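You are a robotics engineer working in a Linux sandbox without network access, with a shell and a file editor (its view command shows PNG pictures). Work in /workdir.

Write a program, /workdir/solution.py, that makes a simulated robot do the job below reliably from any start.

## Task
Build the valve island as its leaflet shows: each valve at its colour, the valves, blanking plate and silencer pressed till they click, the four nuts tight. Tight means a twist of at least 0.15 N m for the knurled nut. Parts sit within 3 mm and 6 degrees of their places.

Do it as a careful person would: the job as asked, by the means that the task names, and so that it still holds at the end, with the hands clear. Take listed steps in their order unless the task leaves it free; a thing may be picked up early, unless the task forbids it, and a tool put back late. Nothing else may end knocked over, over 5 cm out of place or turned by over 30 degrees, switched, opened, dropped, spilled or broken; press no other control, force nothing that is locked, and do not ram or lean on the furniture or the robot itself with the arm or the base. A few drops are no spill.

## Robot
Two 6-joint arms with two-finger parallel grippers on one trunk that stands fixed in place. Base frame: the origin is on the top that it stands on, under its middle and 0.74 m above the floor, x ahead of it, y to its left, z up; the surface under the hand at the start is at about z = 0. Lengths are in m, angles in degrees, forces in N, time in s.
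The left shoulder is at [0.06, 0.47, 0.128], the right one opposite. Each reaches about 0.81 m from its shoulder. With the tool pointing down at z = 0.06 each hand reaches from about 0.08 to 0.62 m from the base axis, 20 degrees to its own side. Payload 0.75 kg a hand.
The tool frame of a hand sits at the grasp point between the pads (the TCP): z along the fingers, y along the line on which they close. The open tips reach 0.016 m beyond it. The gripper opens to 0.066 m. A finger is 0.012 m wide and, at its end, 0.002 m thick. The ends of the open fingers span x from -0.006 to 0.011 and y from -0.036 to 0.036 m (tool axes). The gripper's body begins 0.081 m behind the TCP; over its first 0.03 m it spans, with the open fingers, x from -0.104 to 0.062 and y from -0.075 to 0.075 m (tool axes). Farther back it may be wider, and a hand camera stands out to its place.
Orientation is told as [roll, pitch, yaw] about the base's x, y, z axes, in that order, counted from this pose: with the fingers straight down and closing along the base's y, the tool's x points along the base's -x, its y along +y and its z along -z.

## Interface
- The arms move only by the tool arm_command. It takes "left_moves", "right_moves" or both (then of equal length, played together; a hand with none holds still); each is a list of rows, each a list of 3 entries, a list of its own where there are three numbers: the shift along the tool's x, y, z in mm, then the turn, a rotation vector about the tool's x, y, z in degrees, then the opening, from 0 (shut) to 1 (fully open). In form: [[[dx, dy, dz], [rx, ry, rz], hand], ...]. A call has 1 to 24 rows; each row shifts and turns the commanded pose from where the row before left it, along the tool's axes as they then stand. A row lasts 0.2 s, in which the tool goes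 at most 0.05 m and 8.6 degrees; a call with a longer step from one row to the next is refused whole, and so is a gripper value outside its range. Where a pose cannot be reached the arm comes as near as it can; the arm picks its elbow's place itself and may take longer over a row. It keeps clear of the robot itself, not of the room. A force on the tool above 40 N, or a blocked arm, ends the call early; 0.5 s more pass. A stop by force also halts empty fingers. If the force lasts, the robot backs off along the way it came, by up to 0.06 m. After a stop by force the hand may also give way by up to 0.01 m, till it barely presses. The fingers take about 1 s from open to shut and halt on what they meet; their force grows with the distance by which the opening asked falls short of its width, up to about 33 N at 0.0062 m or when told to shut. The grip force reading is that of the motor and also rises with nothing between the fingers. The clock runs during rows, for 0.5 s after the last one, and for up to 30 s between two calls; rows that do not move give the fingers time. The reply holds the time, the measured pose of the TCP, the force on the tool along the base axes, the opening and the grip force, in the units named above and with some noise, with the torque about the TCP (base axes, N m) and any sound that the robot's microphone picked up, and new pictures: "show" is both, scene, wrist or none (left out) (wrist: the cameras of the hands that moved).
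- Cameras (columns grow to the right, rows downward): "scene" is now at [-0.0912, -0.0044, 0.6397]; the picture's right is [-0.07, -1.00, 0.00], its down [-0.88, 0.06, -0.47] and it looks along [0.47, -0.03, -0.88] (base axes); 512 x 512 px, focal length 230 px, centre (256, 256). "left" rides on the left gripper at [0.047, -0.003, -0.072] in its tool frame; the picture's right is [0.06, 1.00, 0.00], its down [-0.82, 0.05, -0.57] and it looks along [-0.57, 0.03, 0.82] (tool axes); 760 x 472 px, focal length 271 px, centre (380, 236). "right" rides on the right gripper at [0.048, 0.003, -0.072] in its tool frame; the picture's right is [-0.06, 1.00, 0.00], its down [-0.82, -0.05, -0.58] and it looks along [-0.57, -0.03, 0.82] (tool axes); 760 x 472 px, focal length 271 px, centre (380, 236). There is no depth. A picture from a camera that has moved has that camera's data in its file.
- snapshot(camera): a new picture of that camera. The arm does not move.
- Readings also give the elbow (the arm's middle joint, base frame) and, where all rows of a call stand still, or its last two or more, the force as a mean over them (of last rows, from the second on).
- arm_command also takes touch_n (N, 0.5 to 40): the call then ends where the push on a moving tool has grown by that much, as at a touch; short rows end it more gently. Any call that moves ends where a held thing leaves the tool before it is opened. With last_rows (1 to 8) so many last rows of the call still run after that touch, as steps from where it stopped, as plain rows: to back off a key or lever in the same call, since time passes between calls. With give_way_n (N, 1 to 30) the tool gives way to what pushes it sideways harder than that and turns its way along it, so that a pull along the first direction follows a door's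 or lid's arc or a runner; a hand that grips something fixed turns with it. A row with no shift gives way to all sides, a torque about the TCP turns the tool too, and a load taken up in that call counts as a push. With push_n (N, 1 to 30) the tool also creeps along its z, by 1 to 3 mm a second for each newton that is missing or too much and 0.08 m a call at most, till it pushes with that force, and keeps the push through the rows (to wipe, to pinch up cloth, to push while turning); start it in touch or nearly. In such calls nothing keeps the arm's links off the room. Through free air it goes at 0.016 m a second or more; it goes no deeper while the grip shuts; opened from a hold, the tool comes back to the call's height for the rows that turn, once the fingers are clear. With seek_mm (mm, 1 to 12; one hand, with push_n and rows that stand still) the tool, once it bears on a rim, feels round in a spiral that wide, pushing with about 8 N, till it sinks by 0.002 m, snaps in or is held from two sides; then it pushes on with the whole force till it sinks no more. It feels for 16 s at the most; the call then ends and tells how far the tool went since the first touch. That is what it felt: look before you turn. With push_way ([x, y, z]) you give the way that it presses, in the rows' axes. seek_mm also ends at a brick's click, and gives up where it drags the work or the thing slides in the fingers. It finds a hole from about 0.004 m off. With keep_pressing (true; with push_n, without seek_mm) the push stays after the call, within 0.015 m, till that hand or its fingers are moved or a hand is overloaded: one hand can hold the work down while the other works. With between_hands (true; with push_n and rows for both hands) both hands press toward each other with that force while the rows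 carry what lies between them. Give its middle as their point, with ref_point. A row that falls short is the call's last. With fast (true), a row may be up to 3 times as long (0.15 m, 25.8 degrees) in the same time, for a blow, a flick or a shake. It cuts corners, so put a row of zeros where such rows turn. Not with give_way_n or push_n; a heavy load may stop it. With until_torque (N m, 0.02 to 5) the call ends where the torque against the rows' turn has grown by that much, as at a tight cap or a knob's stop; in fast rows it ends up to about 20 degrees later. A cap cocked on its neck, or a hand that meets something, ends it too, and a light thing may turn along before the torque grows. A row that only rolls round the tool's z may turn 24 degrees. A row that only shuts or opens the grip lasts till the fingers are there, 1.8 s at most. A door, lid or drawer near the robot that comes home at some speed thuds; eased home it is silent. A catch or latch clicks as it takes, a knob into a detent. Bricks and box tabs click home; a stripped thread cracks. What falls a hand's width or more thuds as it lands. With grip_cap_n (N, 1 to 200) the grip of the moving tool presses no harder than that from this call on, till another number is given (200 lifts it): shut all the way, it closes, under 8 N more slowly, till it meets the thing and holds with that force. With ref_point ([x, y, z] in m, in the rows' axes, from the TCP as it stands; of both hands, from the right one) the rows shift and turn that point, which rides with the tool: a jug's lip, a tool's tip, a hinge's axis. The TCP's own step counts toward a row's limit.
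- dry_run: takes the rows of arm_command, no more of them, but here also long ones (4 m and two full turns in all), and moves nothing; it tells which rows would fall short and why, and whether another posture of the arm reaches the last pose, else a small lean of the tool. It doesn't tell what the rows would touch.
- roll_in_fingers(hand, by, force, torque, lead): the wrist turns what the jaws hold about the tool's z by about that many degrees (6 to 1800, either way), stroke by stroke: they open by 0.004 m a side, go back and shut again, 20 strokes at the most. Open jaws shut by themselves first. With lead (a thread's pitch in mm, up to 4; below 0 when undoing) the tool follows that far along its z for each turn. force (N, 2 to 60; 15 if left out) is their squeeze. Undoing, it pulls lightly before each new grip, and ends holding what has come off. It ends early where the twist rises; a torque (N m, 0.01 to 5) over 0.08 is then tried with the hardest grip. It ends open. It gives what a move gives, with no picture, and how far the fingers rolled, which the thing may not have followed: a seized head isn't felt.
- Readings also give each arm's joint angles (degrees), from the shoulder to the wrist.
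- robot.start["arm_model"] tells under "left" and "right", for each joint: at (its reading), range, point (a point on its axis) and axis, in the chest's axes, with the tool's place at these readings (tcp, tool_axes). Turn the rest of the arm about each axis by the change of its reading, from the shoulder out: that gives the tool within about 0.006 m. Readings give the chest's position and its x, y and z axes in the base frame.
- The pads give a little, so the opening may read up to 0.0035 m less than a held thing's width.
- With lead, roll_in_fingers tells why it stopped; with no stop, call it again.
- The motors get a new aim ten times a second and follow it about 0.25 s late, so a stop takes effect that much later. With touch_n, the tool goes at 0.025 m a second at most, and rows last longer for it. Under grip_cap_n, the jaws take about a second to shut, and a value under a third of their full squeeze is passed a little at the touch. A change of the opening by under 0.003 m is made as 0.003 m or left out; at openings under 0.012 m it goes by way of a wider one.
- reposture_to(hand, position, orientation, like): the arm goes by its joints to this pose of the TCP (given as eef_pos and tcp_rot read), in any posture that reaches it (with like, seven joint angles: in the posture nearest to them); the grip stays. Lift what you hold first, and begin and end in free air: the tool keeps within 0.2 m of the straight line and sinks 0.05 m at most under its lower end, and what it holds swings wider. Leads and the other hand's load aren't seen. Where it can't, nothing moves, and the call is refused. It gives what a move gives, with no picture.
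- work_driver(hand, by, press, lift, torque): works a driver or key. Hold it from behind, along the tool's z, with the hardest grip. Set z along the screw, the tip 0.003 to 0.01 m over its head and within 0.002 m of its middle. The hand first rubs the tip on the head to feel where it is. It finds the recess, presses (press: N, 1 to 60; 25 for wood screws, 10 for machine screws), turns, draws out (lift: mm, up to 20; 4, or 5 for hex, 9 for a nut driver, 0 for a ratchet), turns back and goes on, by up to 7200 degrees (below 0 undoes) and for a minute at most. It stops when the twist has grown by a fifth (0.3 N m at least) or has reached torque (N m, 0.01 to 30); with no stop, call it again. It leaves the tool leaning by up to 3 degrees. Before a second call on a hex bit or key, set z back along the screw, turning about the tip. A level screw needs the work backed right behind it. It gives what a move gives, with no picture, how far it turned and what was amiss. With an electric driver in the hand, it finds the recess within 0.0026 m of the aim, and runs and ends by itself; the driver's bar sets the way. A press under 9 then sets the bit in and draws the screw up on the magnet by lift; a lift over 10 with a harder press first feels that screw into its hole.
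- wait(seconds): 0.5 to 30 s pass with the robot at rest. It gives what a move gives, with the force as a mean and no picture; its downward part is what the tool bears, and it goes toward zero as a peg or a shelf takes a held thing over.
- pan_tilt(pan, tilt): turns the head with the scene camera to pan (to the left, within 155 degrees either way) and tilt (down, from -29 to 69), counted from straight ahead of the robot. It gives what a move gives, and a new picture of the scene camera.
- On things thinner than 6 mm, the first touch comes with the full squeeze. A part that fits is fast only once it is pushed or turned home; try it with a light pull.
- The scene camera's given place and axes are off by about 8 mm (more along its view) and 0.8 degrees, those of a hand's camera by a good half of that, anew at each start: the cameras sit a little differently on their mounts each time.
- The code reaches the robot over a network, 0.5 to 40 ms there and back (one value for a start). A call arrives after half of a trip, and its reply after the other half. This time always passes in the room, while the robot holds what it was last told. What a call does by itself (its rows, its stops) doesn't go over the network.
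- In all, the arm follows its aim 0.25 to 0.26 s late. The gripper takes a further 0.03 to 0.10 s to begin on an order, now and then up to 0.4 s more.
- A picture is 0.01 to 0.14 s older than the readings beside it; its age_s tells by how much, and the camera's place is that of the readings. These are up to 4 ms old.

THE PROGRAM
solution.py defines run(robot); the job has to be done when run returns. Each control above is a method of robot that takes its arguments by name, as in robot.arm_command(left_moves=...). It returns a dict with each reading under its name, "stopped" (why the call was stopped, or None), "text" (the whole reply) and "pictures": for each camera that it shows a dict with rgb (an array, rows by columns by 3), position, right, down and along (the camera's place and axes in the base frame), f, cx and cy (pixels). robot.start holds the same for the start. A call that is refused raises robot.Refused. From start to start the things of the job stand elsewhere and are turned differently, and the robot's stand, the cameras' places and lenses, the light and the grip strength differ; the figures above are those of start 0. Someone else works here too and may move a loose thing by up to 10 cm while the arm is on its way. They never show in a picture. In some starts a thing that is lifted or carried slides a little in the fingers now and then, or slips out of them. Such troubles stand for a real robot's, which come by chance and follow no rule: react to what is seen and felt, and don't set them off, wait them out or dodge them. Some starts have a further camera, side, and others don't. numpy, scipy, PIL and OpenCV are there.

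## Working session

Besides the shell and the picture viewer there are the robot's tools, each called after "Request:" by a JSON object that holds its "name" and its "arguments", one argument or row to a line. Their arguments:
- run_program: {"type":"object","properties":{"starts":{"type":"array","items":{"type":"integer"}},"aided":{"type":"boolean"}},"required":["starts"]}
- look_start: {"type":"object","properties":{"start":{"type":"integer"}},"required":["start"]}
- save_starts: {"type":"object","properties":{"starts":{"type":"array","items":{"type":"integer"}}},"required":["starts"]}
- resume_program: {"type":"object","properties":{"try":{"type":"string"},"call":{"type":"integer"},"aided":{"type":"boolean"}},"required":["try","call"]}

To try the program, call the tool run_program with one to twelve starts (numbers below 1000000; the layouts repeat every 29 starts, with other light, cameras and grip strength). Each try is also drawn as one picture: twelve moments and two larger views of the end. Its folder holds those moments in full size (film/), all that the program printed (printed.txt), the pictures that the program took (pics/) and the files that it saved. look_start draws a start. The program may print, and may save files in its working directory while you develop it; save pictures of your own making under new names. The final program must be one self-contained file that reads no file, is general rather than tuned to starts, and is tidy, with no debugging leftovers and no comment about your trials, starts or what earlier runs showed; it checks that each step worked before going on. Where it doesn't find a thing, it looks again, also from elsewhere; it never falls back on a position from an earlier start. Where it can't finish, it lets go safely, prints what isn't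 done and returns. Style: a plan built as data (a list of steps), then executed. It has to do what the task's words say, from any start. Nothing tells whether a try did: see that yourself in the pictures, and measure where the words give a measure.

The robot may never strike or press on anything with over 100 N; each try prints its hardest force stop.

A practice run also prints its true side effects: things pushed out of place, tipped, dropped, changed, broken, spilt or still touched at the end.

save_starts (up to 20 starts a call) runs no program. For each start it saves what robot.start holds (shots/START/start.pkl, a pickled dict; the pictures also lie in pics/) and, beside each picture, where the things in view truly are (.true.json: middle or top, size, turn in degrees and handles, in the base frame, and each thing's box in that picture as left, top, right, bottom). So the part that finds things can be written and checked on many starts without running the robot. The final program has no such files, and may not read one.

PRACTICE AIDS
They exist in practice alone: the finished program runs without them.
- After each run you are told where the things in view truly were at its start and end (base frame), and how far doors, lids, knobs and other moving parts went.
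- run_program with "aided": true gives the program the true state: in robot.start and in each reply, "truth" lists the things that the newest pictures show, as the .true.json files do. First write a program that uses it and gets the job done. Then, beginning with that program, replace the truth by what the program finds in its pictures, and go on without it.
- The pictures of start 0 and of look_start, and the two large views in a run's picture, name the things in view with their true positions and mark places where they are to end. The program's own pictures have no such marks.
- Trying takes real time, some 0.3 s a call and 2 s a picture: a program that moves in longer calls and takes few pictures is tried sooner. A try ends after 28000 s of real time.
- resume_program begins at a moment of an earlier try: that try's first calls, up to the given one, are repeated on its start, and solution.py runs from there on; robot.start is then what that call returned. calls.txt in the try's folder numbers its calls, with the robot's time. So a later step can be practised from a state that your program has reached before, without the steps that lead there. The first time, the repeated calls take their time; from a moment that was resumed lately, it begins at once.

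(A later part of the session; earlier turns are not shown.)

```bash
cd /workdir && cat src/h_work.py src/j_run.py src/z_log.py
```

```text
# ---------------------------------------------------------------- the work

class Fitter(Cell):
    """Fetches the parts, turning them over and passing them on by way of the table where need be."""

    def seats(self, step):
        return equivalents(step.kind, self.manifold @ pose(step.seat))

    def next_move(self, step):
        """The part to take for a step, and the way to move it: to its seat, or else to a better place for that."""
        kind, options, moves = step.kind, grips(step.kind), []
        ends = ways_to_hold(self.arms, kind, self.seats(step), self.bodies(), step.depth + 12, step.lean)
        ends = {key: way for key, way in ends.items() if options[key[1]].steady}
        if not ends:
            raise Trouble("no hand can reach the seat")
        starts = {thing: ways_to_hold(self.arms, kind, equivalents(kind, thing.pose), self.bodies(but=thing))
                  for thing in self.loose if thing.kind == kind}
        starts = {thing: ways for thing, ways in starts.items() if ways}
        for thing, ways in starts.items():
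            for (arm, number), (cost, where) in ways.items():
                if (arm, number) in ends:
                    cost += ends[arm, number][0] - options[number].cost
                    moves.append((thing, Way(cost, arm, options[number], where, None)))
        toward, (usual, odd) = apply(self.manifold, step.seat), UPS[kind]
        upright = [pose([250, 0, 0]) @ turn(Z, yaw) @ resting(kind, usual[0]) for yaw in range(0, 360, 20)]
        turners = ways_to_hold(self.arms, kind, upright, [], lean=PUTTING_LEAN)
        detours = [(usual[:1], ends, 3), (usual, turners, 25), (odd, turners, 35), (usual + odd, {}, 60)]
        for ups, takers, bother in detours:
            if all(way.cost > bother + 9 for _, way in moves):
                for (thing, ways), up in itertools.product(starts.items(), ups):
                    way = stopover(kind, ways, takers, up, toward, self.bodies(but=thing))
                    moves += [(thing, way._replace(cost=way.cost + bother))] if way else []
        return min(moves, key=lambda move: move[1].cost, default=(None, None))

    def fetch(self, step):
        """Gets a part into a hand that can put it on its seat; gives that arm."""
        for _ in range(16):
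            if all(thing.kind != step.kind for thing in self.loose):
                self.look_for(step.kind)
            thing, way = self.next_move(step)
            thing = thing or min((each for each in self.loose if each.kind == step.kind), key=lambda each: each.quality)
            if not thing.quality:
                self.inspect(thing.middle, [way.arm] if way else self.arms)
                thing.visits += 1
                self.loose = [each for each in self.loose if each.quality or each.visits < 3]
                continue
            if not way:
                raise Trouble(f"no hand can get at the {step.kind}")
            self.last_place = thing.middle
            log("move", thing.kind, thing.middle.round(), way.arm.side, round(way.cost, 1), way.grip.width,
                "lean", round(angle(-(way.start @ way.grip.pose)[:3, 2], Z)), None if way.stop is None else way.stop[:3, 3].round())
            thing = self.approach(thing, way)
            if thing and self.take(thing, way):
                if way.stop is None:
                    return way.arm
                self.put_down(way.arm, way.stop)
        raise Trouble("the part doesn't get any nearer")

    def look_for(self, kind):
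        """Seeks a missing part with the head's camera, then with the hands' cameras all over the mat."""
        self.survey(self.overview())
        places = [np.array([x, y, 0.0]) for x in range(80, 560, 150) for y in range(-525, 526, 150)]
        places = [p for p in places if clearance(np.array([[*p[:2], 10, 0]]), self.surroundings()) > 0]
        places.sort(key=lambda place: norm(place - self.last_place))
        for place in [thing.middle for thing in self.loose if thing.kind == kind] + places:
            self.inspect(place, [min(self.arms, key=lambda arm: norm(place - arm.shoulder[:3, 3]))])
            if any(thing.kind == kind and thing.quality for thing in self.loose):
                return
        raise Trouble(f"no {kind} is to be found")

    def hover(self, arm, tool, backs):
        """Goes to a pose behind this one of the tool, as far back as the arm can."""
        for back, rise in backs:
            joints = arm.reach(pose(Z * rise) @ tool @ pose(-Z * back))
            if joints is not None and clearance(arm_balls(arm, joints, arm.opening), self.bodies()) > 4:
                return self.go(arm, joints)
        arm.failures.append(tool)
        raise Trouble("there is no room to come near")

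    def approach(self, thing, way):
        """Looks at the part from close by; gives it as now seen, or None if the way no longer suits it."""
        way.arm.opening = FULL_GAP
        self.hover(way.arm, way.start @ way.grip.pose, [(65, 0), (45, 25), (45, 0), (20, 25), (0, 25)])
        self.notice(way.arm.view(), thing.middle)
        for seen in self.loose:
            if seen.kind == thing.kind and seen.quality and norm(seen.middle - thing.middle) < 20:
                seen.pose = nearest_equivalent(seen.kind, seen.pose, way.start)
                tool = seen.pose @ way.grip.pose
                if (norm(as_six(inverse(way.start) @ seen.pose)[3:]) < 0.4
                        and np.isfinite(strain(way.arm, tool, 20, TAKING_LEAN + 5))
                        and best_opening(way.arm, tool, way.grip.width, self.bodies(but=seen))):
                    return seen
        return None

    def take(self, thing, way):
        """Picks the part up, unless a last look shows that it lies otherwise by now; tells whether it did."""
        arm, grip = way.arm, way.grip
        arm.opening = best_opening(arm, thing.pose @ grip.pose, grip.width, self.bodies(but=thing))
        arm.glide(arm.backed_off(thing.pose @ grip.pose, [(22, 0), (12, 12), (0, 18)]))
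        before = thing.pose
        self.sharpen(arm.view(), thing, 4)
        log("   near", round(thing.quality, 2), six(before, thing.pose))
        if thing.quality < 0.4 or angle(thing.pose[:3, 2], before[:3, 2]) > 30:
            thing.quality = 0
            arm.rise(40)
            return False
        thing.pose = nearest_equivalent(thing.kind, thing.pose, before)
        tool = thing.pose @ grip.pose
        arm.glide(pose(Z * 4) @ tool)
        arm.alight(tool, 0.9)
        arm.grip(0)
        self.loose.remove(thing)
        self.holder, self.held = arm, Thing(thing.kind, inverse(arm.tool) @ thing.pose)
        self.grip, self.width = grip, grip.width
        self.check_grip()
        self.learn_held(arm.view())
        arm.rise(25)
        self.check_grip()
        return True

    def check_grip(self):
        if not -4 < self.holder.gap - self.width < 3:
            raise Trouble(f"the fingers don't hold the {self.held.kind} as they should")

    def learn_held(self, view):
        """Measures how the part lies in the fingers while it still rests on the table."""
        tool, held = self.holder.tool, self.held
        shape, where = held.body.shape, tool @ held.pose
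        edges, shifts = visible_edges(view, Body(shape, where), []), lattice(5, 0.7, X, Y)
        turns = [0] if held.kind == "nut" else range(-8, 9, 2)
        where = sweep(view, where, edges, pose(apply(tool, PAD)), shifts, Z, turns)
        seen = fit(view, Body(shape, where), [1.5, 1.5, 0.7, 0.7, 0.7, 2], (5, 3, 2), self.bodies())
        log("   gripped", round(seen.quality, 2), seen.count, six(tool @ held.pose, seen.pose))
        if seen.quality < 0.35:
            raise Trouble(f"the {held.kind} can't be made out in the fingers")
        held.pose, self.traced = inverse(tool) @ seen.pose, trace(view, Body(shape, seen.pose))

    def look_at_held(self, view):
        """Follows the part if it has slid in the fingers."""
        tool, held = self.holder.tool, self.held
        shape, where, axes = held.body.shape, tool @ held.pose, tool[:3, :3]
        seen = fit(view, Body(shape, where), [1, 0.3, 1, 0.5, 1.5, 0.5], (3, 2), axes=axes, traced=self.traced)
        if seen.quality < 0.8:
            where = sweep(view, where, self.traced, tool @ pose(PAD), lattice(10, 1, X, Z), Y, range(-24, 25, 3))
            slid = fit(view, Body(shape, where), [1.5, 0.5, 1.5, 2, 3, 2], (4, 3, 2), axes=axes, traced=self.traced)
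            log("   slid?", round(seen.quality, 2), round(slid.quality, 2), six(tool @ held.pose, slid.pose))
            if slid.quality > seen.quality + 0.07:
                seen = slid
        log("   held", round(seen.quality, 2), seen.count, six(tool @ held.pose, seen.pose))
        if seen.quality < 0.45:
            raise Trouble(f"the {held.kind} can't be made out in the fingers")
        held.pose = inverse(tool) @ seen.pose

    def carry(self, where, least):
        """Takes the held part through free air to some way above a pose: at least that far."""
        tool = self.holder.backed_off(where @ inverse(self.held.pose), [(0, least + more) for more in (12, 8, 4, 0)])
        self.go(self.holder, self.holder.joints_for(tool), 15)
        self.check_grip()

    def put_down(self, arm, where):
        self.carry(where, 8)
        self.look_at_held(arm.view())
        tool = where @ inverse(self.held.pose)
        arm.glide(pose(Z * 6) @ tool)
        arm.lower(11)
        thing = Thing(self.held.kind, pose((arm.tool - tool)[:3, 3] * [1, 1, 0]) @ where, 0.5)
        self.let_go()
        self.loose.append(thing)

    def set_aside(self):
        """Stands the held part on a free place on the table, by feel."""
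        arm, held, bodies = self.holder, self.held, self.bodies()

        def lowest():
            return apply(arm.tool @ held.pose, held.body.shape.corners)[:, 2].min()

        if lowest() > 8:
            if clearance(arm_balls(arm, arm.joints, arm.gap, held.body), bodies) < 8:
                arm.rise(45)
            starts = {(arm, self.grip.number): (0, arm.tool @ held.pose)}
            ups = itertools.chain(*UPS[held.kind])
            ways = (stopover(held.kind, starts, {}, up, arm.tool[:3, 3], bodies) for up in ups)
            way = next(filter(None, ways), None)
            if way:
                self.go(arm, arm.joints_for(pose(Z * 20) @ way.stop @ self.grip.pose), 15)
        arm.lower(lowest() + 7)
        self.let_go()

    def free_hands(self):
        """Puts down what is held, and lifts the hands away from things."""
        for arm in self.arms:
            arm.relax()
        if self.held:
            self.holder.grip(0)
            if self.holder.gap > 3:
                self.set_aside()
        self.held = None
        for arm in self.arms:
            arm.grip(arm.gap + 8)
            if clearance(arm_balls(arm, arm.joints, arm.gap), self.bodies()) < 20:
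                arm.rise(50)
            arm.grip(FULL_GAP)

    def let_go(self):
        """Opens the fingers as far as there is room, and draws them back."""
        arm, self.held = self.holder, None
        arm.grip(best_opening(arm, arm.tool, self.width, self.bodies()) or self.width + 6)
        tool = arm.backed_off(arm.tool, [(60, 0), (45, 15), (25, 25), (0, 25)])
        if arm.reach(tool) is None:
            arm.rise(25)
        else:
            arm.glide(tool)


# ---------------------------------------------------------------- the plan

# stage: the leaflet's number for the step; seat: the part's place on the manifold; depth: how far above it the part
# begins to engage; rest: how far above it the part stops without force; lean: how far the hand may lean there;
# presses: the forces to try before letting go; finish: what makes the part fast; after: the step that it stands on.
Step = namedtuple("Step", "stage name kind seat depth rest lean presses finish after")
COLOURS = ("red", "green", "yellow", "blue")
PLAN = [
    *(Step(1, f"{c} valve", f"{c} valve", (STATIONS[c], -0.5, TOP), PIN_HEIGHT, 2, 31, (20, 30),
           Builder.click_home, None) for c in COLOURS),
    Step(2, "silencer", "silencer", (*PORT[:2], PORT[2] - 14.5), 14, 4, 61, (20,), Builder.click_home, None),
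    Step(2, "blanking plate", "blanking plate", (STATIONS["black"], 0, TOP), PIN_HEIGHT, 2, 31, (20, 30),
         Builder.click_home, None),
    *(Step(3, f"{c} coil", "coil", (STATIONS[c], STEM_Y, TOP + BODY_TOP), STEM_TOP - BODY_TOP, 0, 31, (),
           Builder.align, f"{c} valve") for c in COLOURS),
    *(Step(4, f"{c} nut", "nut", (STATIONS[c], STEM_Y, TOP + BODY_TOP + COIL_HEIGHT), 12, 7.5, 16, (),
           Builder.fasten, f"{c} coil") for c in COLOURS),
]
TRIES, ROUNDS = 4, 2  # a step that fails so often in a row gets another round after the others of its stage


def attempt(builder, name, action, restore, kind=None):
    """Repeats the action, restoring order before each new try, till it works; tells whether it did."""
    for count in range(TRIES):
        try:
            if count:
                restore()
            action()
            return True
        except (Trouble, builder.robot.Refused) as trouble:
            builder.upset.add(kind)
            print(f"{name}: {trouble}")
            log("TROUBLE", name, trouble)
            hook(builder, "trouble")
    return False


def work_through(builder, plan):
    for _, stage in itertools.groupby(plan, lambda step: step.stage):
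        for step in list(stage) * ROUNDS:
            if step not in builder.done and step.after in [None, *(done.name for done in builder.done)]:
                log("STEP", step.name)
                if attempt(builder, step.name, lambda: builder.mount(step), builder.recover, step.kind):
                    builder.done.append(step)
                else:
                    attempt(builder, "clearing the hands", builder.recover, builder.free_hands)
                hook(builder, step.name)


def run(robot):
    builder = Builder(robot)
    hook(builder, "begin")
    if attempt(builder, "getting ready", builder.prepare, builder.start_over):
        hook(builder, "ready")
        work_through(builder, PLAN)
    attempt(builder, "clearing the hands", builder.overview, builder.free_hands)
    for step in PLAN:
        if step not in builder.done:
            print("Not done:", step.name)


def log(*values):
    with open("out.txt", "a") as file:
        print(*values, file=file)


def six(a, b):
    s = as_six(inverse(a) @ b)
    return np.r_[s[:3], np.degrees(s[3:])].round(2)


def say(tag, r, arm=None):
    skip = ('left_', 'right_', 'chest', 'head', 'truth', 'pictures', 'left joints allow', 'right joints allow', 'stops so far')
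    keep = [l for l in r['text'].split('\n') if l.strip() and not l.startswith(skip)]
    log(tag, ' | '.join(keep)[:600], '' if arm is None else (arm.tool[:3, 3].round(1).tolist(), r[arm.side + '_ft_force'], round(arm.gap, 1)))


def hear(r, arm):
    if 'heard' in r['text'] or r.get('stopped'):
        say('   !', r, arm)


def hook(builder, name):
    pass
```

```bash
cd /workdir && sh show.sh 058_start94 "STEP blue coil" 60 ; echo ......; sh show.sh 058_start94 "STEP blue nut" 80
```

```text
#100 STEP blue coil
#101 identify [216 -457 0] coil [215 -459 14] [1 7.7] 0.65
move coil [215 -459 14] right 7.6 28 lean 30 None
#102 identify [176 -440 0] blanking plate [162 -454 10] [0 7.4] 0.65
 identify [174 -506 0] blanking plate [163 -486 10] [0 7.1] 0.7
#103 near 0.65 [0.1 -0.1 0 -0.1 0 0.5]
#104 gripped 0.69 70 [0.3 0.1 0.1 0 0 -0.5]
#105 held 0.8 78 [0 0.1 -0.2 0.1 0.1 0.2] island 0.74 197 [-0.6 0.5 0.5 0 0 -0.1] rel [-0.4 -1.8 57.1 -0.3 0.2 0.1]
#106 held 0.84 81 [0 0 0 -0.1 0 0.1] island 0.71 179 [-0.6 0.7 0.5 0 0 -0.2] rel [-1.2 0.2 45.8 -0.1 0.1 0]
 entry [-0.3 0 43.6 -0.4 0.1 -0.3]
 down coil [-0.3 0.4 -0.2 0 0 -0.3]
#107 island 0.66 372 [-0.5 0.1 0.3 -0.1 0 -0.1]
 present 0.79 1.76 -0.52
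MARK blue_coil 915.3
STEP red nut
#108 identify [482 324 0] nut [483 326 7] [1 6.9] 0.93
#109 identify [364 472 0] nut [364 472 7] [1 6.7] 0.76
#110 identify [450 226 0] nut [450 227 7] [1 6.9] 0.93
 identify [378 196 0] nut [378 197 7] [1 6.6] 0.89
move nut [483 326 7] left 0.0 23 lean 0 None
#112 near 0.84 [-0.2 -0.4 0.1 0 0.1 0]
#113 gripped 0.84 83 [-0.7 0.3 0.4 -0.2 0 0]
#114 held 0.91 82 [0 -0.2 -0.2 -0.3 0 0] island 0.7 335 [-0.6 0.2 -0.1 0 -0.1 0] rel [-0.7 -3.1 33.4 -0.3 -0.2 -0.2]
#115 held 0.92 83 [0 0.2 0.1 0.3 0 0] island 0.64 237 [-0.7 0.5 -0.1 0.1 -0.1 0] rel [-1.3 -0.4 16.9 0 0.4 -0.2]
 entry [-0.2 0.1 15.5 -0.4 0.1 0]
 down nut [0.5 0.1 10.3 0.1 -0.4 0]
#116 held 0.96 86 [0 0.1 0.2 0.1 -0.1 0] island 0.64 216 [-0.6 0.7 0 0 0 0.1] rel [0.3 0.1 10.4 0.1 -0.5 0]
 entry [-1.3 -0.1 16.3 -0.1 0.2 -0.1]
 down nut [0.2 -1 7.3 0.5 -0.7 -0.2]
#117 island 0.64 140 [-0.7 0.6 -0.1 0 0 0.2]
#118 island 0.68 163 [-0.4 0.2 0 0 0 0.1]
 nut 0.79 [0.6 -0.6] -0.8 [0 1.4 25.7]
 strokes 0.86/0.04
#119 island 0.69 155 [-0.7 0.4 -0.1 0 0 0.2]
 nut 0.76 [0.4 -0.4] -0.6 [-0.4 0.6 27.1]
 strokes 1.72/-0.03
#120 island 0.67 156 [-0.6 0.1 -0.1 0 0 0]
 nut 0.79 [0.4 -0.4] -0.6 [-0.5 0.2 25.9]
 strokes 2.57/0.05
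#121 island 0.7 166 [-0.5 0.5 -0.1 0 -0.1 0]
 nut 0.86 [0.4 -0.5] -0.5 [0 0.9 27.8]
 strokes 3.43/-0.0
#122 island 0.66 156 [-0.6 0.2 -0.1 0 0 0]
 nut 0.84 [0.4 -0.5] -0.4 [-0.5 0.3 23.3]
 strokes 4.29/0.03
#123 island 0.69 164 [-0.6 0.6 -0.1 0 0 0.3]
 nut 0.81 [0.6 -0.4] -0.8 [-0.3 0 26.8]
 strokes 5.15/0.05
#124 island 0.73 170 [-0.7 0.4 -0.1 0 0 0.2]
 nut 0.87 [0.5 -0.4] -0.3 [-0.9 0.6 25.9]
 strokes 5.5/0.04 5.54/0.03 5.58/0.02 5.62/0.04 5.65/0.05 5.69/0.08 5.73/0.02 5.77/0.04 5.81/0.06 5.85/0.08 5.89/0.01 5.92/0.27 5.94/0.25 5.96/0.23 5.97/0.32
#125 island 0.55 201 [-0.6 0.2 0 0 -0.1 0]
 nut 0.71 [0.2 -0.2] 0.4 [0.2 0 22.9]
#126 island 0.67 310 [-0.5 0.5 0.1 0 0 0]
 present 0.76 1.67 -9.84
#127 island 0.73 304 [-0.2 0.2 0.2 0 0 0]
 present 0.74 1.67 -6.71
#128 island 0.67 298 [0 -0.1 0.4 0 0 0]
 present 0.61 1.53 -8.37
#129 island 0.69 512 [-0.2 0 0.1 -0.1 0 0]
......
#182 STEP blue nut
move nut [364 472 7] left 7.2 23 lean 0 [195 75 0]
#184 near 0.82 [0.1 -0.2 0.1 0 0 0]
#185 gripped 0.79 77 [-1.5 0.1 0.4 -0.3 0 0]
#186 held 0.97 92 [0 -0.2 -0.2 -0.4 0.1 0]
move nut [195 74 7] right 0.0 23 lean 0 None
#188 near 0.89 [0.1 -0.3 -0.3 0.1 0 -0.8]
#189 gripped 0.88 89 [1.5 -0.4 0 0.1 0.1 0]
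#190 held 0.91 85 [0 -0.4 -0.4 -0.2 0 0] island 0.65 406 [-0.4 0.7 0.4 0.1 0 -0.1] rel [0.3 -0.4 31.2 -0.2 0 -0.1]
#191 held 0.9 84 [0 -0.1 -0.1 -0.2 -0.1 0] island 0.62 360 [-0.4 0.3 0.4 0.1 0 -0.1] rel [-0.6 0.4 19.2 -0.3 0.1 -0.1]
 entry [0.4 0 16.2 0.1 0 0.2]
 down nut [-0.1 1.1 7.8 0.5 0.3 0]
#192 island 0.61 417 [0 0.6 0.2 0.1 0 -0.2]
#193 island 0.47 265 [-0.3 0.7 0.3 0.1 0 0.1]
 nut 0.77 [0.2 -0.4] 0.7 [-0.2 -1.4 23.1]
 strokes 0.86/0.03
#194 island 0.49 273 [-0.2 0.6 0.4 0.1 0 -0.1]
 nut 0.73 [0.2 -0.3] 0.4 [-1.1 0.4 24.5]
 strokes 1.72/0.03
#195 island 0.5 285 [-0.3 0.5 0.3 0.1 0 0]
 nut 0.75 [0.2 -0.3] 0.5 [-1 0.7 24.5]
 strokes 2.58/0.04
#196 island 0.48 269 [-0.3 0.6 0.3 0.1 0 0]
 nut 0.8 [0.2 -0.3] 0.6 [-0.4 -0.3 24.4]
 strokes 3.43/0.06
#197 island 0.44 248 [-0.2 0.5 0.6 0.1 0 0.1]
 nut 0.85 [0 -0.1] 0.2 [-0.5 -0.2 24.1]
 strokes 4.29/-0.01
#198 island 0.46 254 [-0.1 0.5 0.4 0.1 0 0]
 nut 0.81 [0 -0.2] 0.2 [-0.5 0.6 24.1]
 strokes 5.15/0.03
#199 island 0.46 253 [-0.1 0.5 0.5 0.1 0 0]
 nut 0.79 [-0.1 0] -0.0 [0.1 -0.2 23.2]
 strokes 5.5/0.1 5.54/0.05 5.58/0.05 5.61/0.09 5.66/0.0 5.69/0.06 5.73/0.03 5.77/0.09 5.81/0.03 5.85/0.1 5.89/0.01 5.93/0.08 5.97/0.07 6.0/0.11
#200 island 0.48 265 [-0.1 0.7 0.6 0.1 0 0]
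 nut 0.73 [0 -0.2] 0.3 [-0.6 -0.1 23.8]
 strokes 6.04/0.28 6.06/0.15 6.07/0.26 6.09/0.39
#201 island 0.61 311 [-0.3 0.4 0.2 0.1 0.1 -0.1]
 nut 0.71 [0.2 0] 0.2 [-0.5 0.4 22.4]
#202 island 0.66 421 [-0.3 0.2 0 0.1 0.1 -0.1]
 present 0.75 1.64 -7.19
#203 island 0.68 393 [-0.1 0.4 0.1 0 0 -0.1]
 present 0.58 1.51 -4.77
#204 island 0.6 379 [-0.3 0.1 0.3 0 0.1 -0.1]
 present 0.68 1.56 -4.12
#205 island 0.71 507 [-0.2 0.2 0.2 0 0.1 -0.1]
 present 0.53 1.37 -4.31
#206 island 0.62 422 [0 0.6 0.3 0.1 0.1 -0.1]
#207 island 0.63 224 [-0.3 0.5 -0.2 0 0 -0.3]
 nut 0.57 [-0.5 -0.1] -0.7 [-0.1 -0.5 23.6]
#208 island 0.63 423 [-0.1 0.6 0.3 0.1 0.1 -0.1]
 squared 27.799999999999997 -0.01233689677034299
#209 island 0.64 436 [-0.2 0.3 0.3 0.1 0.1 -0.1]
#210 island 0.49 263 [0 0.6 0.6 0.1 0 -0.1]
 nut 0.79 [-0.1 0] 0.1 [-0.1 0.7 22.9]
 strokes 5.79/0.01 5.83/0.04 5.87/0.05 5.91/0.05 5.95/0.06 5.99/0.02 6.02/0.14 6.04/0.15 6.05/0.2 6.07/0.31 6.09/0.38
#211 island 0.63 329 [-0.4 -0.1 0.1 0 0 0.1]
 nut 0.89 [-0.5 -0.1] 0.7 [-1.4 0.3 23.7]
#212 island 0.67 410 [-0.2 0.1 -0.1 0 0 -0.1]
 present 0.8 1.75 -3.02
MARK blue_nut 2122.9
```

```bash
cd /workdir && ls runs/058_start94 && head -c 1500 runs/058_start94/printed.txt; grep -n "present\|STEP\|squared" runs/058_start94/out.txt | sed -n '/STEP red nut/,$p'
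```

```text
blanking_plate.pkl
blue_coil.pkl
blue_nut.pkl
blue_valve.pkl
calls.txt
film
film.png
green_coil.pkl
green_nut.pkl
green_valve.pkl
out.txt
pics
printed.txt
ready.pkl
red_coil.pkl
red_nut.pkl
red_valve.pkl
silencer.pkl
solution.py
views.pkl
yellow_coil.pkl
yellow_nut.pkl
yellow_valve.pkl
silencer: the silencer can't be made out in the fingers
465:STEP red nut
575:   present 0.76 1.67 -9.84
578:   present 0.74 1.67 -6.71
581:   present 0.61 1.53 -8.37
584:   present 0.7 1.64 -8.91
597:   squared 27.0 -0.0009229095415511446
626:   present 0.8 1.74 -0.62
628:STEP green nut
720:   present 0.75 1.66 1.19
722:STEP yellow nut
820:   present 0.51 1.4 -5.29
823:   present 0.59 1.54 -2.38
826:   present 0.48 1.38 -5.52
829:   present 0.79 1.65 -2.78
840:   squared 27.2 0.0405059869133674
867:   present 0.85 1.82 -1.32
869:STEP blue nut
970:   present 0.75 1.64 -7.19
973:   present 0.58 1.51 -4.77
976:   present 0.68 1.56 -4.12
979:   present 0.53 1.37 -4.31
990:   squared 27.799999999999997 -0.01233689677034299
1014:   present 0.8 1.75 -3.02
```

```bash
cd /workdir && cat src/c_vision.py
```

```text
# ---------------------------------------------------------------- seeing

Body = namedtuple("Body", "shape pose")
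Edges = namedtuple("Edges", "points tangents change")  # in a body's own frame
Fit = namedtuple("Fit", "pose quality count sharpness")


class View:
    """A picture with its camera's pose. The fingers, if they show, hide what lies behind them."""

    def __init__(self, picture, camera, fingers=None):
        self.rgb, self.f = picture["rgb"], picture["f"]
        self.centre = np.array([picture["cx"], picture["cy"]]) - 0.5
        self.camera, self.hiding = camera, [fingers] if fingers else []

    @property
    def eye(self):
        return self.camera[:3, 3]

    def pixels(self, points):
        local = apply(inverse(self.camera), points)
        return local[..., :2] / np.maximum(local[..., 2:], 1) * self.f + self.centre

    def rays(self, pixels):
        flat = (np.asarray(pixels, float) - self.centre) / self.f
        return np.concatenate([flat, np.ones_like(flat[..., :1])], -1) @ self.camera[:3, :3].T

    def looks_down_on(self, point):
        return angle(self.eye - point, Z) < 48

    def shows(self, pixels, margin=2):
        return ((pixels > margin) & (pixels < np.array(self.rgb.shape[1::-1]) - 1 - margin)).all(-1)

    def cover(self, bodies, margin=0):
        """The part of the picture that the bodies take up, with a margin in pixels."""
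        mask = np.zeros(self.rgb.shape[:2], np.uint8)
        for shape, where in bodies:
            for corners in apply(where, shape.hulls):
                ahead = (corners - self.eye) @ self.camera[:3, 2] > 5
                if ahead.sum() > 2:
                    outline = np.clip(self.pixels(corners[ahead]), -5000, 5000).round().astype(np.int32)
                    cv2.fillConvexPoly(mask, cv2.convexHull(outline), 1)
        return cv2.dilate(mask, np.ones((2 * margin + 1, 2 * margin + 1)))

    def covers(self, bodies, pixels, margin=0):
        return cv2.remap(self.cover(bodies, margin), pixels.astype(np.float32), None, cv2.INTER_NEAREST) > 0

    def colours(self, pixels, blur=0.0):
        image = self.rgb.astype(np.float32)
        if blur > 0.4:
            image = cv2.GaussianBlur(image, (0, 0), blur)
        return cv2.remap(image, pixels.astype(np.float32), None, cv2.INTER_CUBIC, borderMode=cv2.BORDER_REPLICATE)


def told_camera(picture):
    axes = Rotation.from_matrix(np.array([picture["right"], picture["down"], picture["along"]]).T).as_matrix()
    return pose(np.array(picture["position"]) * 1000, axes)


def draw(bodies, eye, rays):
    """For each ray: the body that it meets first (-1 for the mat), the solid in it, and the colour there."""
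    nearest = np.full(len(rays), np.inf)
    body, solid, colour = np.full(len(rays), -1), np.zeros(len(rays), int), np.tile(MAT, (len(rays), 1))
    for index, (shape, where) in enumerate(bodies):
        origin, local = apply(inverse(where), eye), rays @ where[:3, :3]
        near = np.flatnonzero(norm(np.cross(shape.middle - origin, unit(local))) < norm(shape.size) / 2)
        if len(near):
            depth, solids, normals = shape.hit(origin, local[near])
            first = depth < nearest[near]
            near, solids = near[first], solids[first]
            up = np.clip(normals[first] @ where[2, :3], 0, 1)[:, None]
            nearest[near], body[near], solid[near] = depth[first], index, solids
            colour[near] = shape.paints[solids, 0] * up + shape.paints[solids, 1] * (1 - up)
    return body, solid, colour


def contrast(rgb):
    """Brightness and two hues, each counted from the mat's."""
    def measures(colour):
        total = colour.sum(-1) + 30
        return np.stack([np.log(total), 2.5 * (colour[..., 0] - colour[..., 1]) / total,
                         2.5 * (colour[..., 2] - colour[..., 1]) / total], -1)
    return np.clip(measures(np.maximum(rgb, 0)) - measures(MAT), -1.2, 1.2).astype(np.float32)


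def mat_colour(colours):
    """The mat's colour among these: the commonest of the greenish ones."""
    share = colours[:, 1] / np.maximum(colours[:, [0, 2]].mean(1) + 5, 1)
    greenish = colours[(share > 1.08) & (share < 2.2) & (colours[:, 1] > 30)]
    return np.maximum(np.median(greenish if len(greenish) > 20 else colours, 0), 5)


def search(view, shape, poses, radius, others=(), cells=36, rim=3, weights=(1, 1, 1)):
    """Slides a drawing of the shape in each pose over the table; gives (likeness, pose), the best first."""
    middle = np.mean([apply(p, shape.middle) for p in poses], 0)
    distance = norm(middle - view.eye)
    step = max(norm(shape.size) / cells, 0.7 * distance / view.f)
    corners = np.vstack([apply(p, shape.corners) for p in poses]) - view.eye
    cast = view.eye + corners * (middle[2] - view.eye[2]) / np.minimum(corners[:, 2:], -1)
    inner, slide = min(math.ceil(np.abs(cast - middle).max() / step) + rim, 2 * cells), math.ceil(radius / step)
    ticks = np.arange(-inner - slide, inner + slide + 1) * step
    grid = middle + ticks[None, :, None] * X + ticks[:, None, None] * Y
    pixels, rays = view.pixels(grid), grid - view.eye
    zoom = step * view.f / distance
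    colours = view.colours(pixels, 0.4 * zoom)
    clear = view.shows(pixels) & ~view.covers(view.hiding, pixels, 4)
    if clear.sum() < 100:
        return [(0.0, poses[0])]
    seen = contrast(colours * MAT / mat_colour(colours[clear])) * np.float32(weights)
    clear &= ~view.covers(others, pixels, 1)
    seen *= clear[..., None]
    energy, results = (seen ** 2).sum(2), []
    patch = rays[slide:-slide, slide:-slide]
    for where in poses:
        body, _, colour = draw([Body(shape, where)], view.eye, patch.reshape(-1, 3))
        blurred = cv2.GaussianBlur(colour.reshape(patch.shape), (0, 0), max(0.6, 0.7 / zoom))
        drawn = contrast(blurred) * np.float32(weights)
        mask = cv2.dilate((body == 0).reshape(patch.shape[:2]).astype(np.float32), np.ones((2 * rim + 1,) * 2))
        own = (drawn ** 2).sum(2)
        shown = cv2.matchTemplate(clear.astype(np.float32), own, cv2.TM_CCORR)
        around = cv2.matchTemplate(energy, mask, cv2.TM_CCORR)
        spread = np.maximum(around, 0.2 * own.sum()) * (0.7 * np.maximum(shown, 0) + 0.3 * own.sum())
        likeness = cv2.matchTemplate(seen, drawn, cv2.TM_CCORR) / np.sqrt(spread + 1e-6)
        _, best, _, (column, row) = cv2.minMaxLoc(likeness)
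        results.append((best, pose([(column - slide) * step, (row - slide) * step, 0]) @ where))
    return sorted(results, key=lambda result: -result[0])


def visible_edges(view, body, others, faint=False):
    """The body's edges that show, and the change of colour across them; with the faint ones, no change is foretold."""
    shape, where = body
    eye = apply(inverse(where), view.eye)
    rows = shape.outline(eye)
    pixels = view.pixels(apply(where, rows[:, :3]))
    lengthwise = view.pixels(apply(where, rows[:, :3] + rows[:, 3:6])) - pixels
    distances = norm(rows[:, :3] - eye)
    keep = view.shows(pixels, 6) & (norm(lengthwise) > 0.3 * view.f / distances)
    if faint:
        keep &= shape.hit(eye, unit(rows[:, :3] - eye))[0] > distances - 1.5
    rows, pixels = rows[keep], pixels[keep]
    across = crosswise(view, where, Edges(rows[:, :3], rows[:, 3:6], None))
    rays = view.rays(np.vstack([pixels + offset * across for offset in (-1.2, 1.2, -3.5, 3.5)]))
    drawing = draw([body, *others, *view.hiding], view.eye, rays)
    met, solid, colour = (a.reshape(4, len(pixels), *a.shape[1:]) for a in drawing)
    change = colour[1] - colour[0]
    keep = ((met[:2] == 0) & (solid[:2] == rows[:, 6])).any(0) & (met < 1).all(0)
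    if not faint:
        keep &= norm(change) > 0.3 * ((colour[0] + colour[1]).mean(1) / 2 + 25)
        keep &= norm(colour[2] - colour[0]) + norm(colour[3] - colour[1]) < 0.8 * norm(change)
    return Edges(rows[keep, :3], rows[keep, 3:6], change[keep] * (not faint))


def trace(view, body):
    """The body's edges just where this picture shows them, so that the least slip tells in a later one."""
    edges = visible_edges(view, body, [], faint=True)
    if not len(edges.points):
        return edges
    points, across = apply(body.pose, edges.points), crosswise(view, body.pose, edges)
    pixels, depths = view.pixels(points), (points - view.eye) @ view.camera[:3, 2:3]
    offsets, strength = nearest_edges(view, pixels, across, edges.change, 2)
    points = apply(inverse(body.pose), view.eye + depths * view.rays(pixels + offsets[:, None] * across))
    return Edges(*(column[strength > 0.2] for column in edges._replace(points=points)))


def fit(view, body, looseness, ranges, others=(), axes=np.eye(3), traced=None):
    """Moves the body till its edges, or the traced ones, lie on the picture's; ranges: how far off to look for them.

    looseness: how far it may be off along and about the axes, in mm and degrees.
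    The result holds the pose, the share of edge points that were found, their number, and
    the matrix that weighs an error of that pose in its own frame.
    """
    frame = pose(apply(body.pose, body.shape.middle), axes)
    prior = np.diag(1 / np.r_[looseness[:3], np.radians(looseness[3:])] ** 2)
    six, where = np.zeros(6), body.pose
    for reach in ranges:
        edges = traced or visible_edges(view, Body(body.shape, where), others)
        if len(edges.points) < 12:
            return Fit(body.pose, 0.0, 0, np.zeros((6, 6)))
        pixels, across = view.pixels(apply(where, edges.points)), crosswise(view, where, edges)
        offsets, strength = nearest_edges(view, pixels, across, edges.change, reach)
        targets, points = pixels + offsets[:, None] * across, apply(inverse(frame) @ body.pose, edges.points)

        def misses(values):
            return ((view.pixels(apply(frame @ as_pose(values), points)) - targets) * across).sum(1)

        for width in np.array([1.0, 0.5, 0.25, 0.2]) * reach:
            miss = misses(six)
            slopes = np.array([(misses(six + nudge) - miss) * 1e4 for nudge in np.eye(6) * 1e-4]).T
            weights = strength / (1 + (miss / width) ** 2) ** 2
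            normal = slopes.T @ (slopes * weights[:, None])
            six = six - np.linalg.solve(normal + prior, slopes.T @ (weights * miss) + prior @ six)
        where = frame @ as_pose(six) @ inverse(frame) @ body.pose
    found = (np.abs(misses(six)) < 1.0) & (strength > (0.12 if traced else 0.25))
    carry = np.array([as_six(inverse(frame) @ where @ as_pose(nudge) @ inverse(where) @ frame) * 1e4
                      for nudge in np.eye(6) * 1e-4]).T
    return Fit(where, found.mean(), int(found.sum()), carry.T @ normal @ carry)


def sweep(view, where, edges, frame, shifts, axis, turns):
    """The pose, after one of these shifts and turns in the frame, at which the edges lie best on the picture's."""
    edges = Edges(*(column[::2] for column in edges))
    if len(edges.points) < 6:
        return where
    across = 1.5 * crosswise(view, where, edges)
    turned = np.array([frame @ turn(axis, degrees) @ inverse(frame) @ where for degrees in turns])
    shifts = np.asarray(shifts) @ frame[:3, :3].T
    pixels = view.pixels(np.array([apply(each, edges.points) for each in turned])[:, None] + shifts[:, None])
    before, after = (view.colours((pixels + side * across).reshape(-1, len(across), 2), 1.2) for side in (-1, 1))
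    rise = after - before
    clarity = np.minimum(norm(rise) / ((before + after).mean(2) / 2 + 25), 0.5) * ((rise * edges.change).sum(2) >= 0)
    best_turn, best_shift = divmod(clarity.sum(1).argmax(), len(shifts))
    return pose(shifts[best_shift]) @ turned[best_turn]


def crosswise(view, where, edges):
    """The directions in the picture that cross the edges of a body in that pose."""
    here, ahead = (view.pixels(apply(where, edges.points + share * edges.tangents)) for share in (0, 0.1))
    return unit(ahead - here) @ np.array([[0, 1], [-1, 0]])


def nearest_edges(view, pixels, across, change, reach):
    """How far across from each pixel the picture changes colour in the way expected, and how clearly."""
    steps = np.arange(-reach - 1.5, reach + 1.6, 0.5)
    colours = view.colours(pixels[:, None] + steps[None, :, None] * across[:, None], 0.7 if reach < 6 else 1.0)
    rise = colours[:, 4:] - colours[:, :-4]
    level = (colours[:, 4:] + colours[:, :-4]).mean(2) / 2 + 25
    size = norm(rise) * ((rise * change[:, None]).sum(2) >= 0)
    offsets = steps[3:-3]
    peak = (size[:, 1:-1] >= size[:, :-2]) & (size[:, 1:-1] > size[:, 2:])
    clarity = np.minimum(size / level, 0.5)[:, 1:-1] * 2 * peak
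    best = (clarity * np.exp(-0.5 * (offsets / (0.7 * reach)) ** 2)).argmax(1)
    every = np.arange(len(pixels))
    before, top, after = size[every, best], size[every, best + 1], size[every, best + 2]
    fine = np.clip(0.25 * (after - before) / np.maximum(2 * top - before - after, 1e-3), -0.25, 0.25)
    return offsets[best] + fine, clarity[every, best]


def patches(view, known, reach):
    """Places on the mat, within reach of the camera, where it shows something other than the known bodies."""
    grid = np.stack([*np.meshgrid(np.arange(-40, 640, 2.0), np.arange(-660, 660, 2.0)), np.full((660, 340), 10.0)], -1)
    pixels = view.pixels(grid)
    usable = (view.shows(pixels) & (norm(grid - view.eye) < reach) & ((grid - view.eye) @ view.camera[:3, 2] > 10)
              & ~view.covers(list(known) + view.hiding, pixels, round(8 * view.f / view.eye[2])))
    for foot, radius in FEET:
        usable &= norm(grid[..., :2] - foot) > radius
    if usable.sum() < 500:
        return []
    colours = np.clip(view.colours(pixels, 0.7), 0, 255)
    mat = mat_colour(colours[usable])
    green = opened(usable & (norm(contrast(colours * MAT / mat) * [0.25, 1, 1]) < 0.18), 9)
    if not green.any():
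        return []
    usable &= cv2.fillConvexPoly(np.zeros_like(green), cv2.convexHull(cv2.findNonZero(green)), 1) > 0
    filled = np.where(usable[..., None], colours, mat)
    around = cv2.medianBlur(filled.astype(np.uint8), 75) + np.float32(1)
    odd = usable & (norm(contrast(filled * MAT / around) * [0.45, 1, 1]) > 0.24)
    odd = opened(cv2.morphologyEx(odd.astype(np.uint8), cv2.MORPH_CLOSE, np.ones((5, 5))), 5)
    count, labels, stats, _ = cv2.connectedComponentsWithStats(odd)
    depth = cv2.distanceTransform(odd, cv2.DIST_L2, 3)
    return [grid.reshape(-1, 3)[(depth * (labels == label)).argmax()] * [1, 1, 0]
            for label in sorted(range(1, count), key=lambda label: -stats[label, 4]) if stats[label, 4] > 50]


def opened(mask, width):
    """The mask without what is narrower than that."""
    return cv2.morphologyEx(mask.astype(np.uint8), cv2.MORPH_OPEN, np.ones((width, width)))


def visibility(view, body, others):
    """The share of the body that the picture shows."""
    corners = body.shape.corners
    points = apply(body.pose, corners + 0.1 * (np.repeat(body.shape.hulls.mean(1), 16, 0) - corners))
    first = draw([body, *others, *view.hiding], view.eye, points - view.eye)[0]
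    return np.mean(view.shows(view.pixels(points)) & ((points - view.eye) @ view.camera[:3, 2] > 10) & (first == 0))


def pixels_round(view, body):
    """A grid of pixels, a millimetre apart at the body, that covers it and a rim round it."""
    pixels = np.clip(view.pixels(apply(body.pose, body.shape.corners)), 0, view.rgb.shape[1::-1])
    step = view.f / norm(apply(body.pose, body.shape.middle) - view.eye)
    ticks = [np.arange(low - 12 * step, high + 12 * step, step) for low, high in zip(pixels.min(0), pixels.max(0))]
    return np.stack(np.meshgrid(*ticks), -1)


def presence(view, body, others):
    """The share of the body's place that looks more like the body than like a gap."""
    grid = pixels_round(view, body)
    rays = view.rays(grid).reshape(-1, 3)
    met, _, there = draw([body, *others, *view.hiding], view.eye, rays)
    there, gone = contrast(there), contrast(draw([*others, *view.hiding], view.eye, rays)[2])
    seen = contrast(view.colours(grid, 0.7).reshape(-1, 3) * MAT / mat_colour(view.rgb[::8, ::8].reshape(-1, 3) + 0.0))
    telling = view.shows(grid).ravel() & (met == 0) & (norm(there - gone) > 0.6)
    return (norm(seen - there) < norm(seen - gone))[telling].sum() / max(telling.sum(), 1)


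def fit_on_seat(view, body, others, play):
    """Fits a body that sits on its seat, where it may be turned by so many degrees."""
    edges = visible_edges(view, body, others, faint=True)
    rough = sweep(view, body.pose, edges, body.pose, lattice(0.5, 0.5, X, Y), Z, np.arange(-play, play + 1, 1.5))
    return fit(view, Body(body.shape, rough), [0.5, 0.5, 0.3, 0.2, 0.2, 3], (3, 2), others, traced=edges)


def evidence(view, body, others):
    """For each square millimetre of the body that shows: how much more like its paint it is than like the mat."""
    grid = pixels_round(view, body)
    met, _, paints = draw([body, *others, *view.hiding], view.eye, view.rays(grid).reshape(-1, 3))
    shown, colours = view.shows(grid).ravel(), view.colours(grid, 0.7).reshape(-1, 3)
    own, bare = shown & (met == 0), shown & (met < 0)
    if not own.any() or not bare.any():
        return np.zeros(1)
    seen, drawn = contrast(colours[own] * MAT / mat_colour(colours[bare])), contrast(paints[own])
    light, hue, paint_hue = seen[:, 0], seen[:, 1:], 0.75 * drawn[:, 1:]
    shadow_hue = np.clip(hue, 0.25 * np.minimum(light, 0)[:, None], 0)
    from_mat = (norm(hue - shadow_hue) / 0.07) ** 2 + (light / np.where(light > 0, 0.35, 0.7)) ** 2
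    from_paint = (norm(hue - paint_hue) / (0.12 + 0.3 * norm(paint_hue))) ** 2 + ((light - drawn[:, 0]) / 0.6) ** 2
    return np.exp(-from_paint / 2) - np.exp(-from_mat / 2)


def shows_collar(view, nut):
    """Whether the face of a nut that looks toward the camera has the step of its collar, rather than being flat."""
    face = nut @ pose(Z * SHAPES["nut"].size[2] * ((view.eye - nut[:3, 3]) @ nut[:3, 2] > 0))
    radii = np.arange(5.7, 9.5, 0.4)
    spokes = [[(r * math.cos(a), r * math.sin(a), 0) for r in radii] for a in np.radians(range(0, 360, 15))]
    light = np.log(np.maximum(view.colours(view.pixels(apply(face, spokes)), 0.5).sum(2), 0) + 30).T
    slope, base = np.polyfit(radii, light, 1)
    return np.percentile((light - base - slope * radii[:, None]).std(0), 60) > 0.035


Match = namedtuple("Match", "likeness kind pose")


def recognise(view, place, others, upset):
    """The kinds and resting poses that are most like what the picture shows near the place, the best first."""
    rough, weights = [], (0.4 if view.hiding else 1, 1, 1)
    for kind in UPS:
        for up in UPS[kind][0] + UPS[kind][1] * (kind in upset):
            yaws = [0] if kind in ROUND and abs(up[2]) == 1 else range(0, 360, 30)
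            poses = [pose(place) @ turn(Z, yaw) @ resting(kind, up) for yaw in yaws]
            rough += [Match(likeness, kind, where)
                      for likeness, where in search(view, SHAPES[kind], poses, 32, others, 22, 3, weights)[:2]]
    fine = []
    for _, kind, where in sorted(rough, key=lambda match: -match.likeness)[:5]:
        about = pose(apply(where, SHAPES[kind].middle))
        poses = [about @ turn(Z, yaw) @ inverse(about) @ where for yaw in range(-15, 16, 5)]
        likeness, where = search(view, SHAPES[kind], poses, 8, others, 44, 5, weights)[0]
        fine.append(Match(likeness, kind, where))
    return sorted(fine, key=lambda match: -match.likeness)
```

```bash
cd /workdir && cat > t97.py <<'E'
import glob,re,sys
import numpy as np
for f in sorted(glob.glob('runs/05[68]_*/out.txt')):
    step=None; rows={}
    for l in open(f):
        if l.startswith('STEP'): step=l.split(None,1)[1].strip()
        if step and ('coil' in step or 'nut' in step):
            c=step.split()[0]
            if 'present' in l: rows.setdefault(c,[]).append(('c' if 'coil' in step else 'n')+l.split()[-1][:4])
            if 'squared' in l: rows.setdefault(c,[]).append('SQ%.1f'%float(l.split()[1]))
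    print(f.split('/')[1])
    for c,v in rows.items(): print('   ',c[:3],' '.join(v))
E
python t97.py
```

```text
056_start79
    red c-0.1 n0.27
    gre c0.94 n-0.9
    yel c0.13 n-1.8
    blu c0.61 n-0.4
056_start81
    red c0.2 n1.09
    gre c-0.9 n-8.2 n-6.0 n-5.0 n-8.1 SQ27.0 n-2.4
    yel c-0.4 n-0.3
    blu c-0.3 n-2.4
056_start85
    red c0.1 n-1.0
    gre c-0.6 n-1.8
    yel c0.41 n-0.4
    blu c-0.2 n-0.9
056_start86
    red c0.11 n0.41
    gre c0.06 n0.56
    yel c-0.3 n-0.4
    blu c-1.4 n-0.0
056_start87
    red c-2.1 n-0.1
    gre c-1.6 n-2.0
    yel c-0.1 n-1.6
    blu c-0.7 n-1.9
056_start88
    red c0.49 n-0.3
    gre c-0.7 n1.0
    yel c-0.2 n-3.3
    blu c-1.3 n-1.9
056_start89
    red c-0.1 n-0.6
    gre c-0.2 n-0.4
    yel c-0.6 n-1.3
    blu c0.84 n-0.1
056_start90
    red c-1.3 n-0.6
    gre c-1.5 n-0.1
    yel c-0.5 n-0.4
    blu c-0.5 n0.55
058_start91
    red c-0.4 n-2.6
    gre c0.23 n-2.1
    yel c-0.1 n-2.1
    blu c0.25 n-0.5
058_start92
    red c-0.7 n-2.0
    gre c-0.2 n-2.3
    yel c-1.9 n-0.9
    blu c0.82 n-0.0
058_start93
    red c1.18 n0.7
    gre c0.64 n0.0
    yel c-0.6 n0.8
    blu c2.17 n6.34 n2.51 n0.33 n-1.5
058_start94
    red c0.18 n-9.8 n-6.7 n-8.3 n-8.9 SQ27.0 n-0.6
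    gre c0.36 n1.19
    yel c-0.3 n-5.2 n-2.3 n-5.5 n-2.7 SQ27.2 n-1.3
    blu c-0.5 n-7.1 n-4.7 n-4.1 n-4.3 SQ27.8 n-3.0
058_start95
    red c0.26 n-0.0
    gre c2.76 c2.2 c0.42 c1.14 n1.7
    yel c-1.2 n0.79
    blu c0.24 n-1.6
058_start96
    red c-0.6 n-1.1
    gre c-0.3 n-0.8
    yel c2.38 n1.37
    blu c-0.0 n-0.9
058_start97
    red c-1.2 n-1.4
    gre c0.34 n0.05
    yel c-0.5 n-3.7 n-3.5 n-1.0 n-0.7
    blu c0.02 n-0.9
058_start98
    red c0.53 n0.27
    gre c-0.5 n0.72
    yel c-0.4 n0.29
    blu c0.15 n-1.3
```

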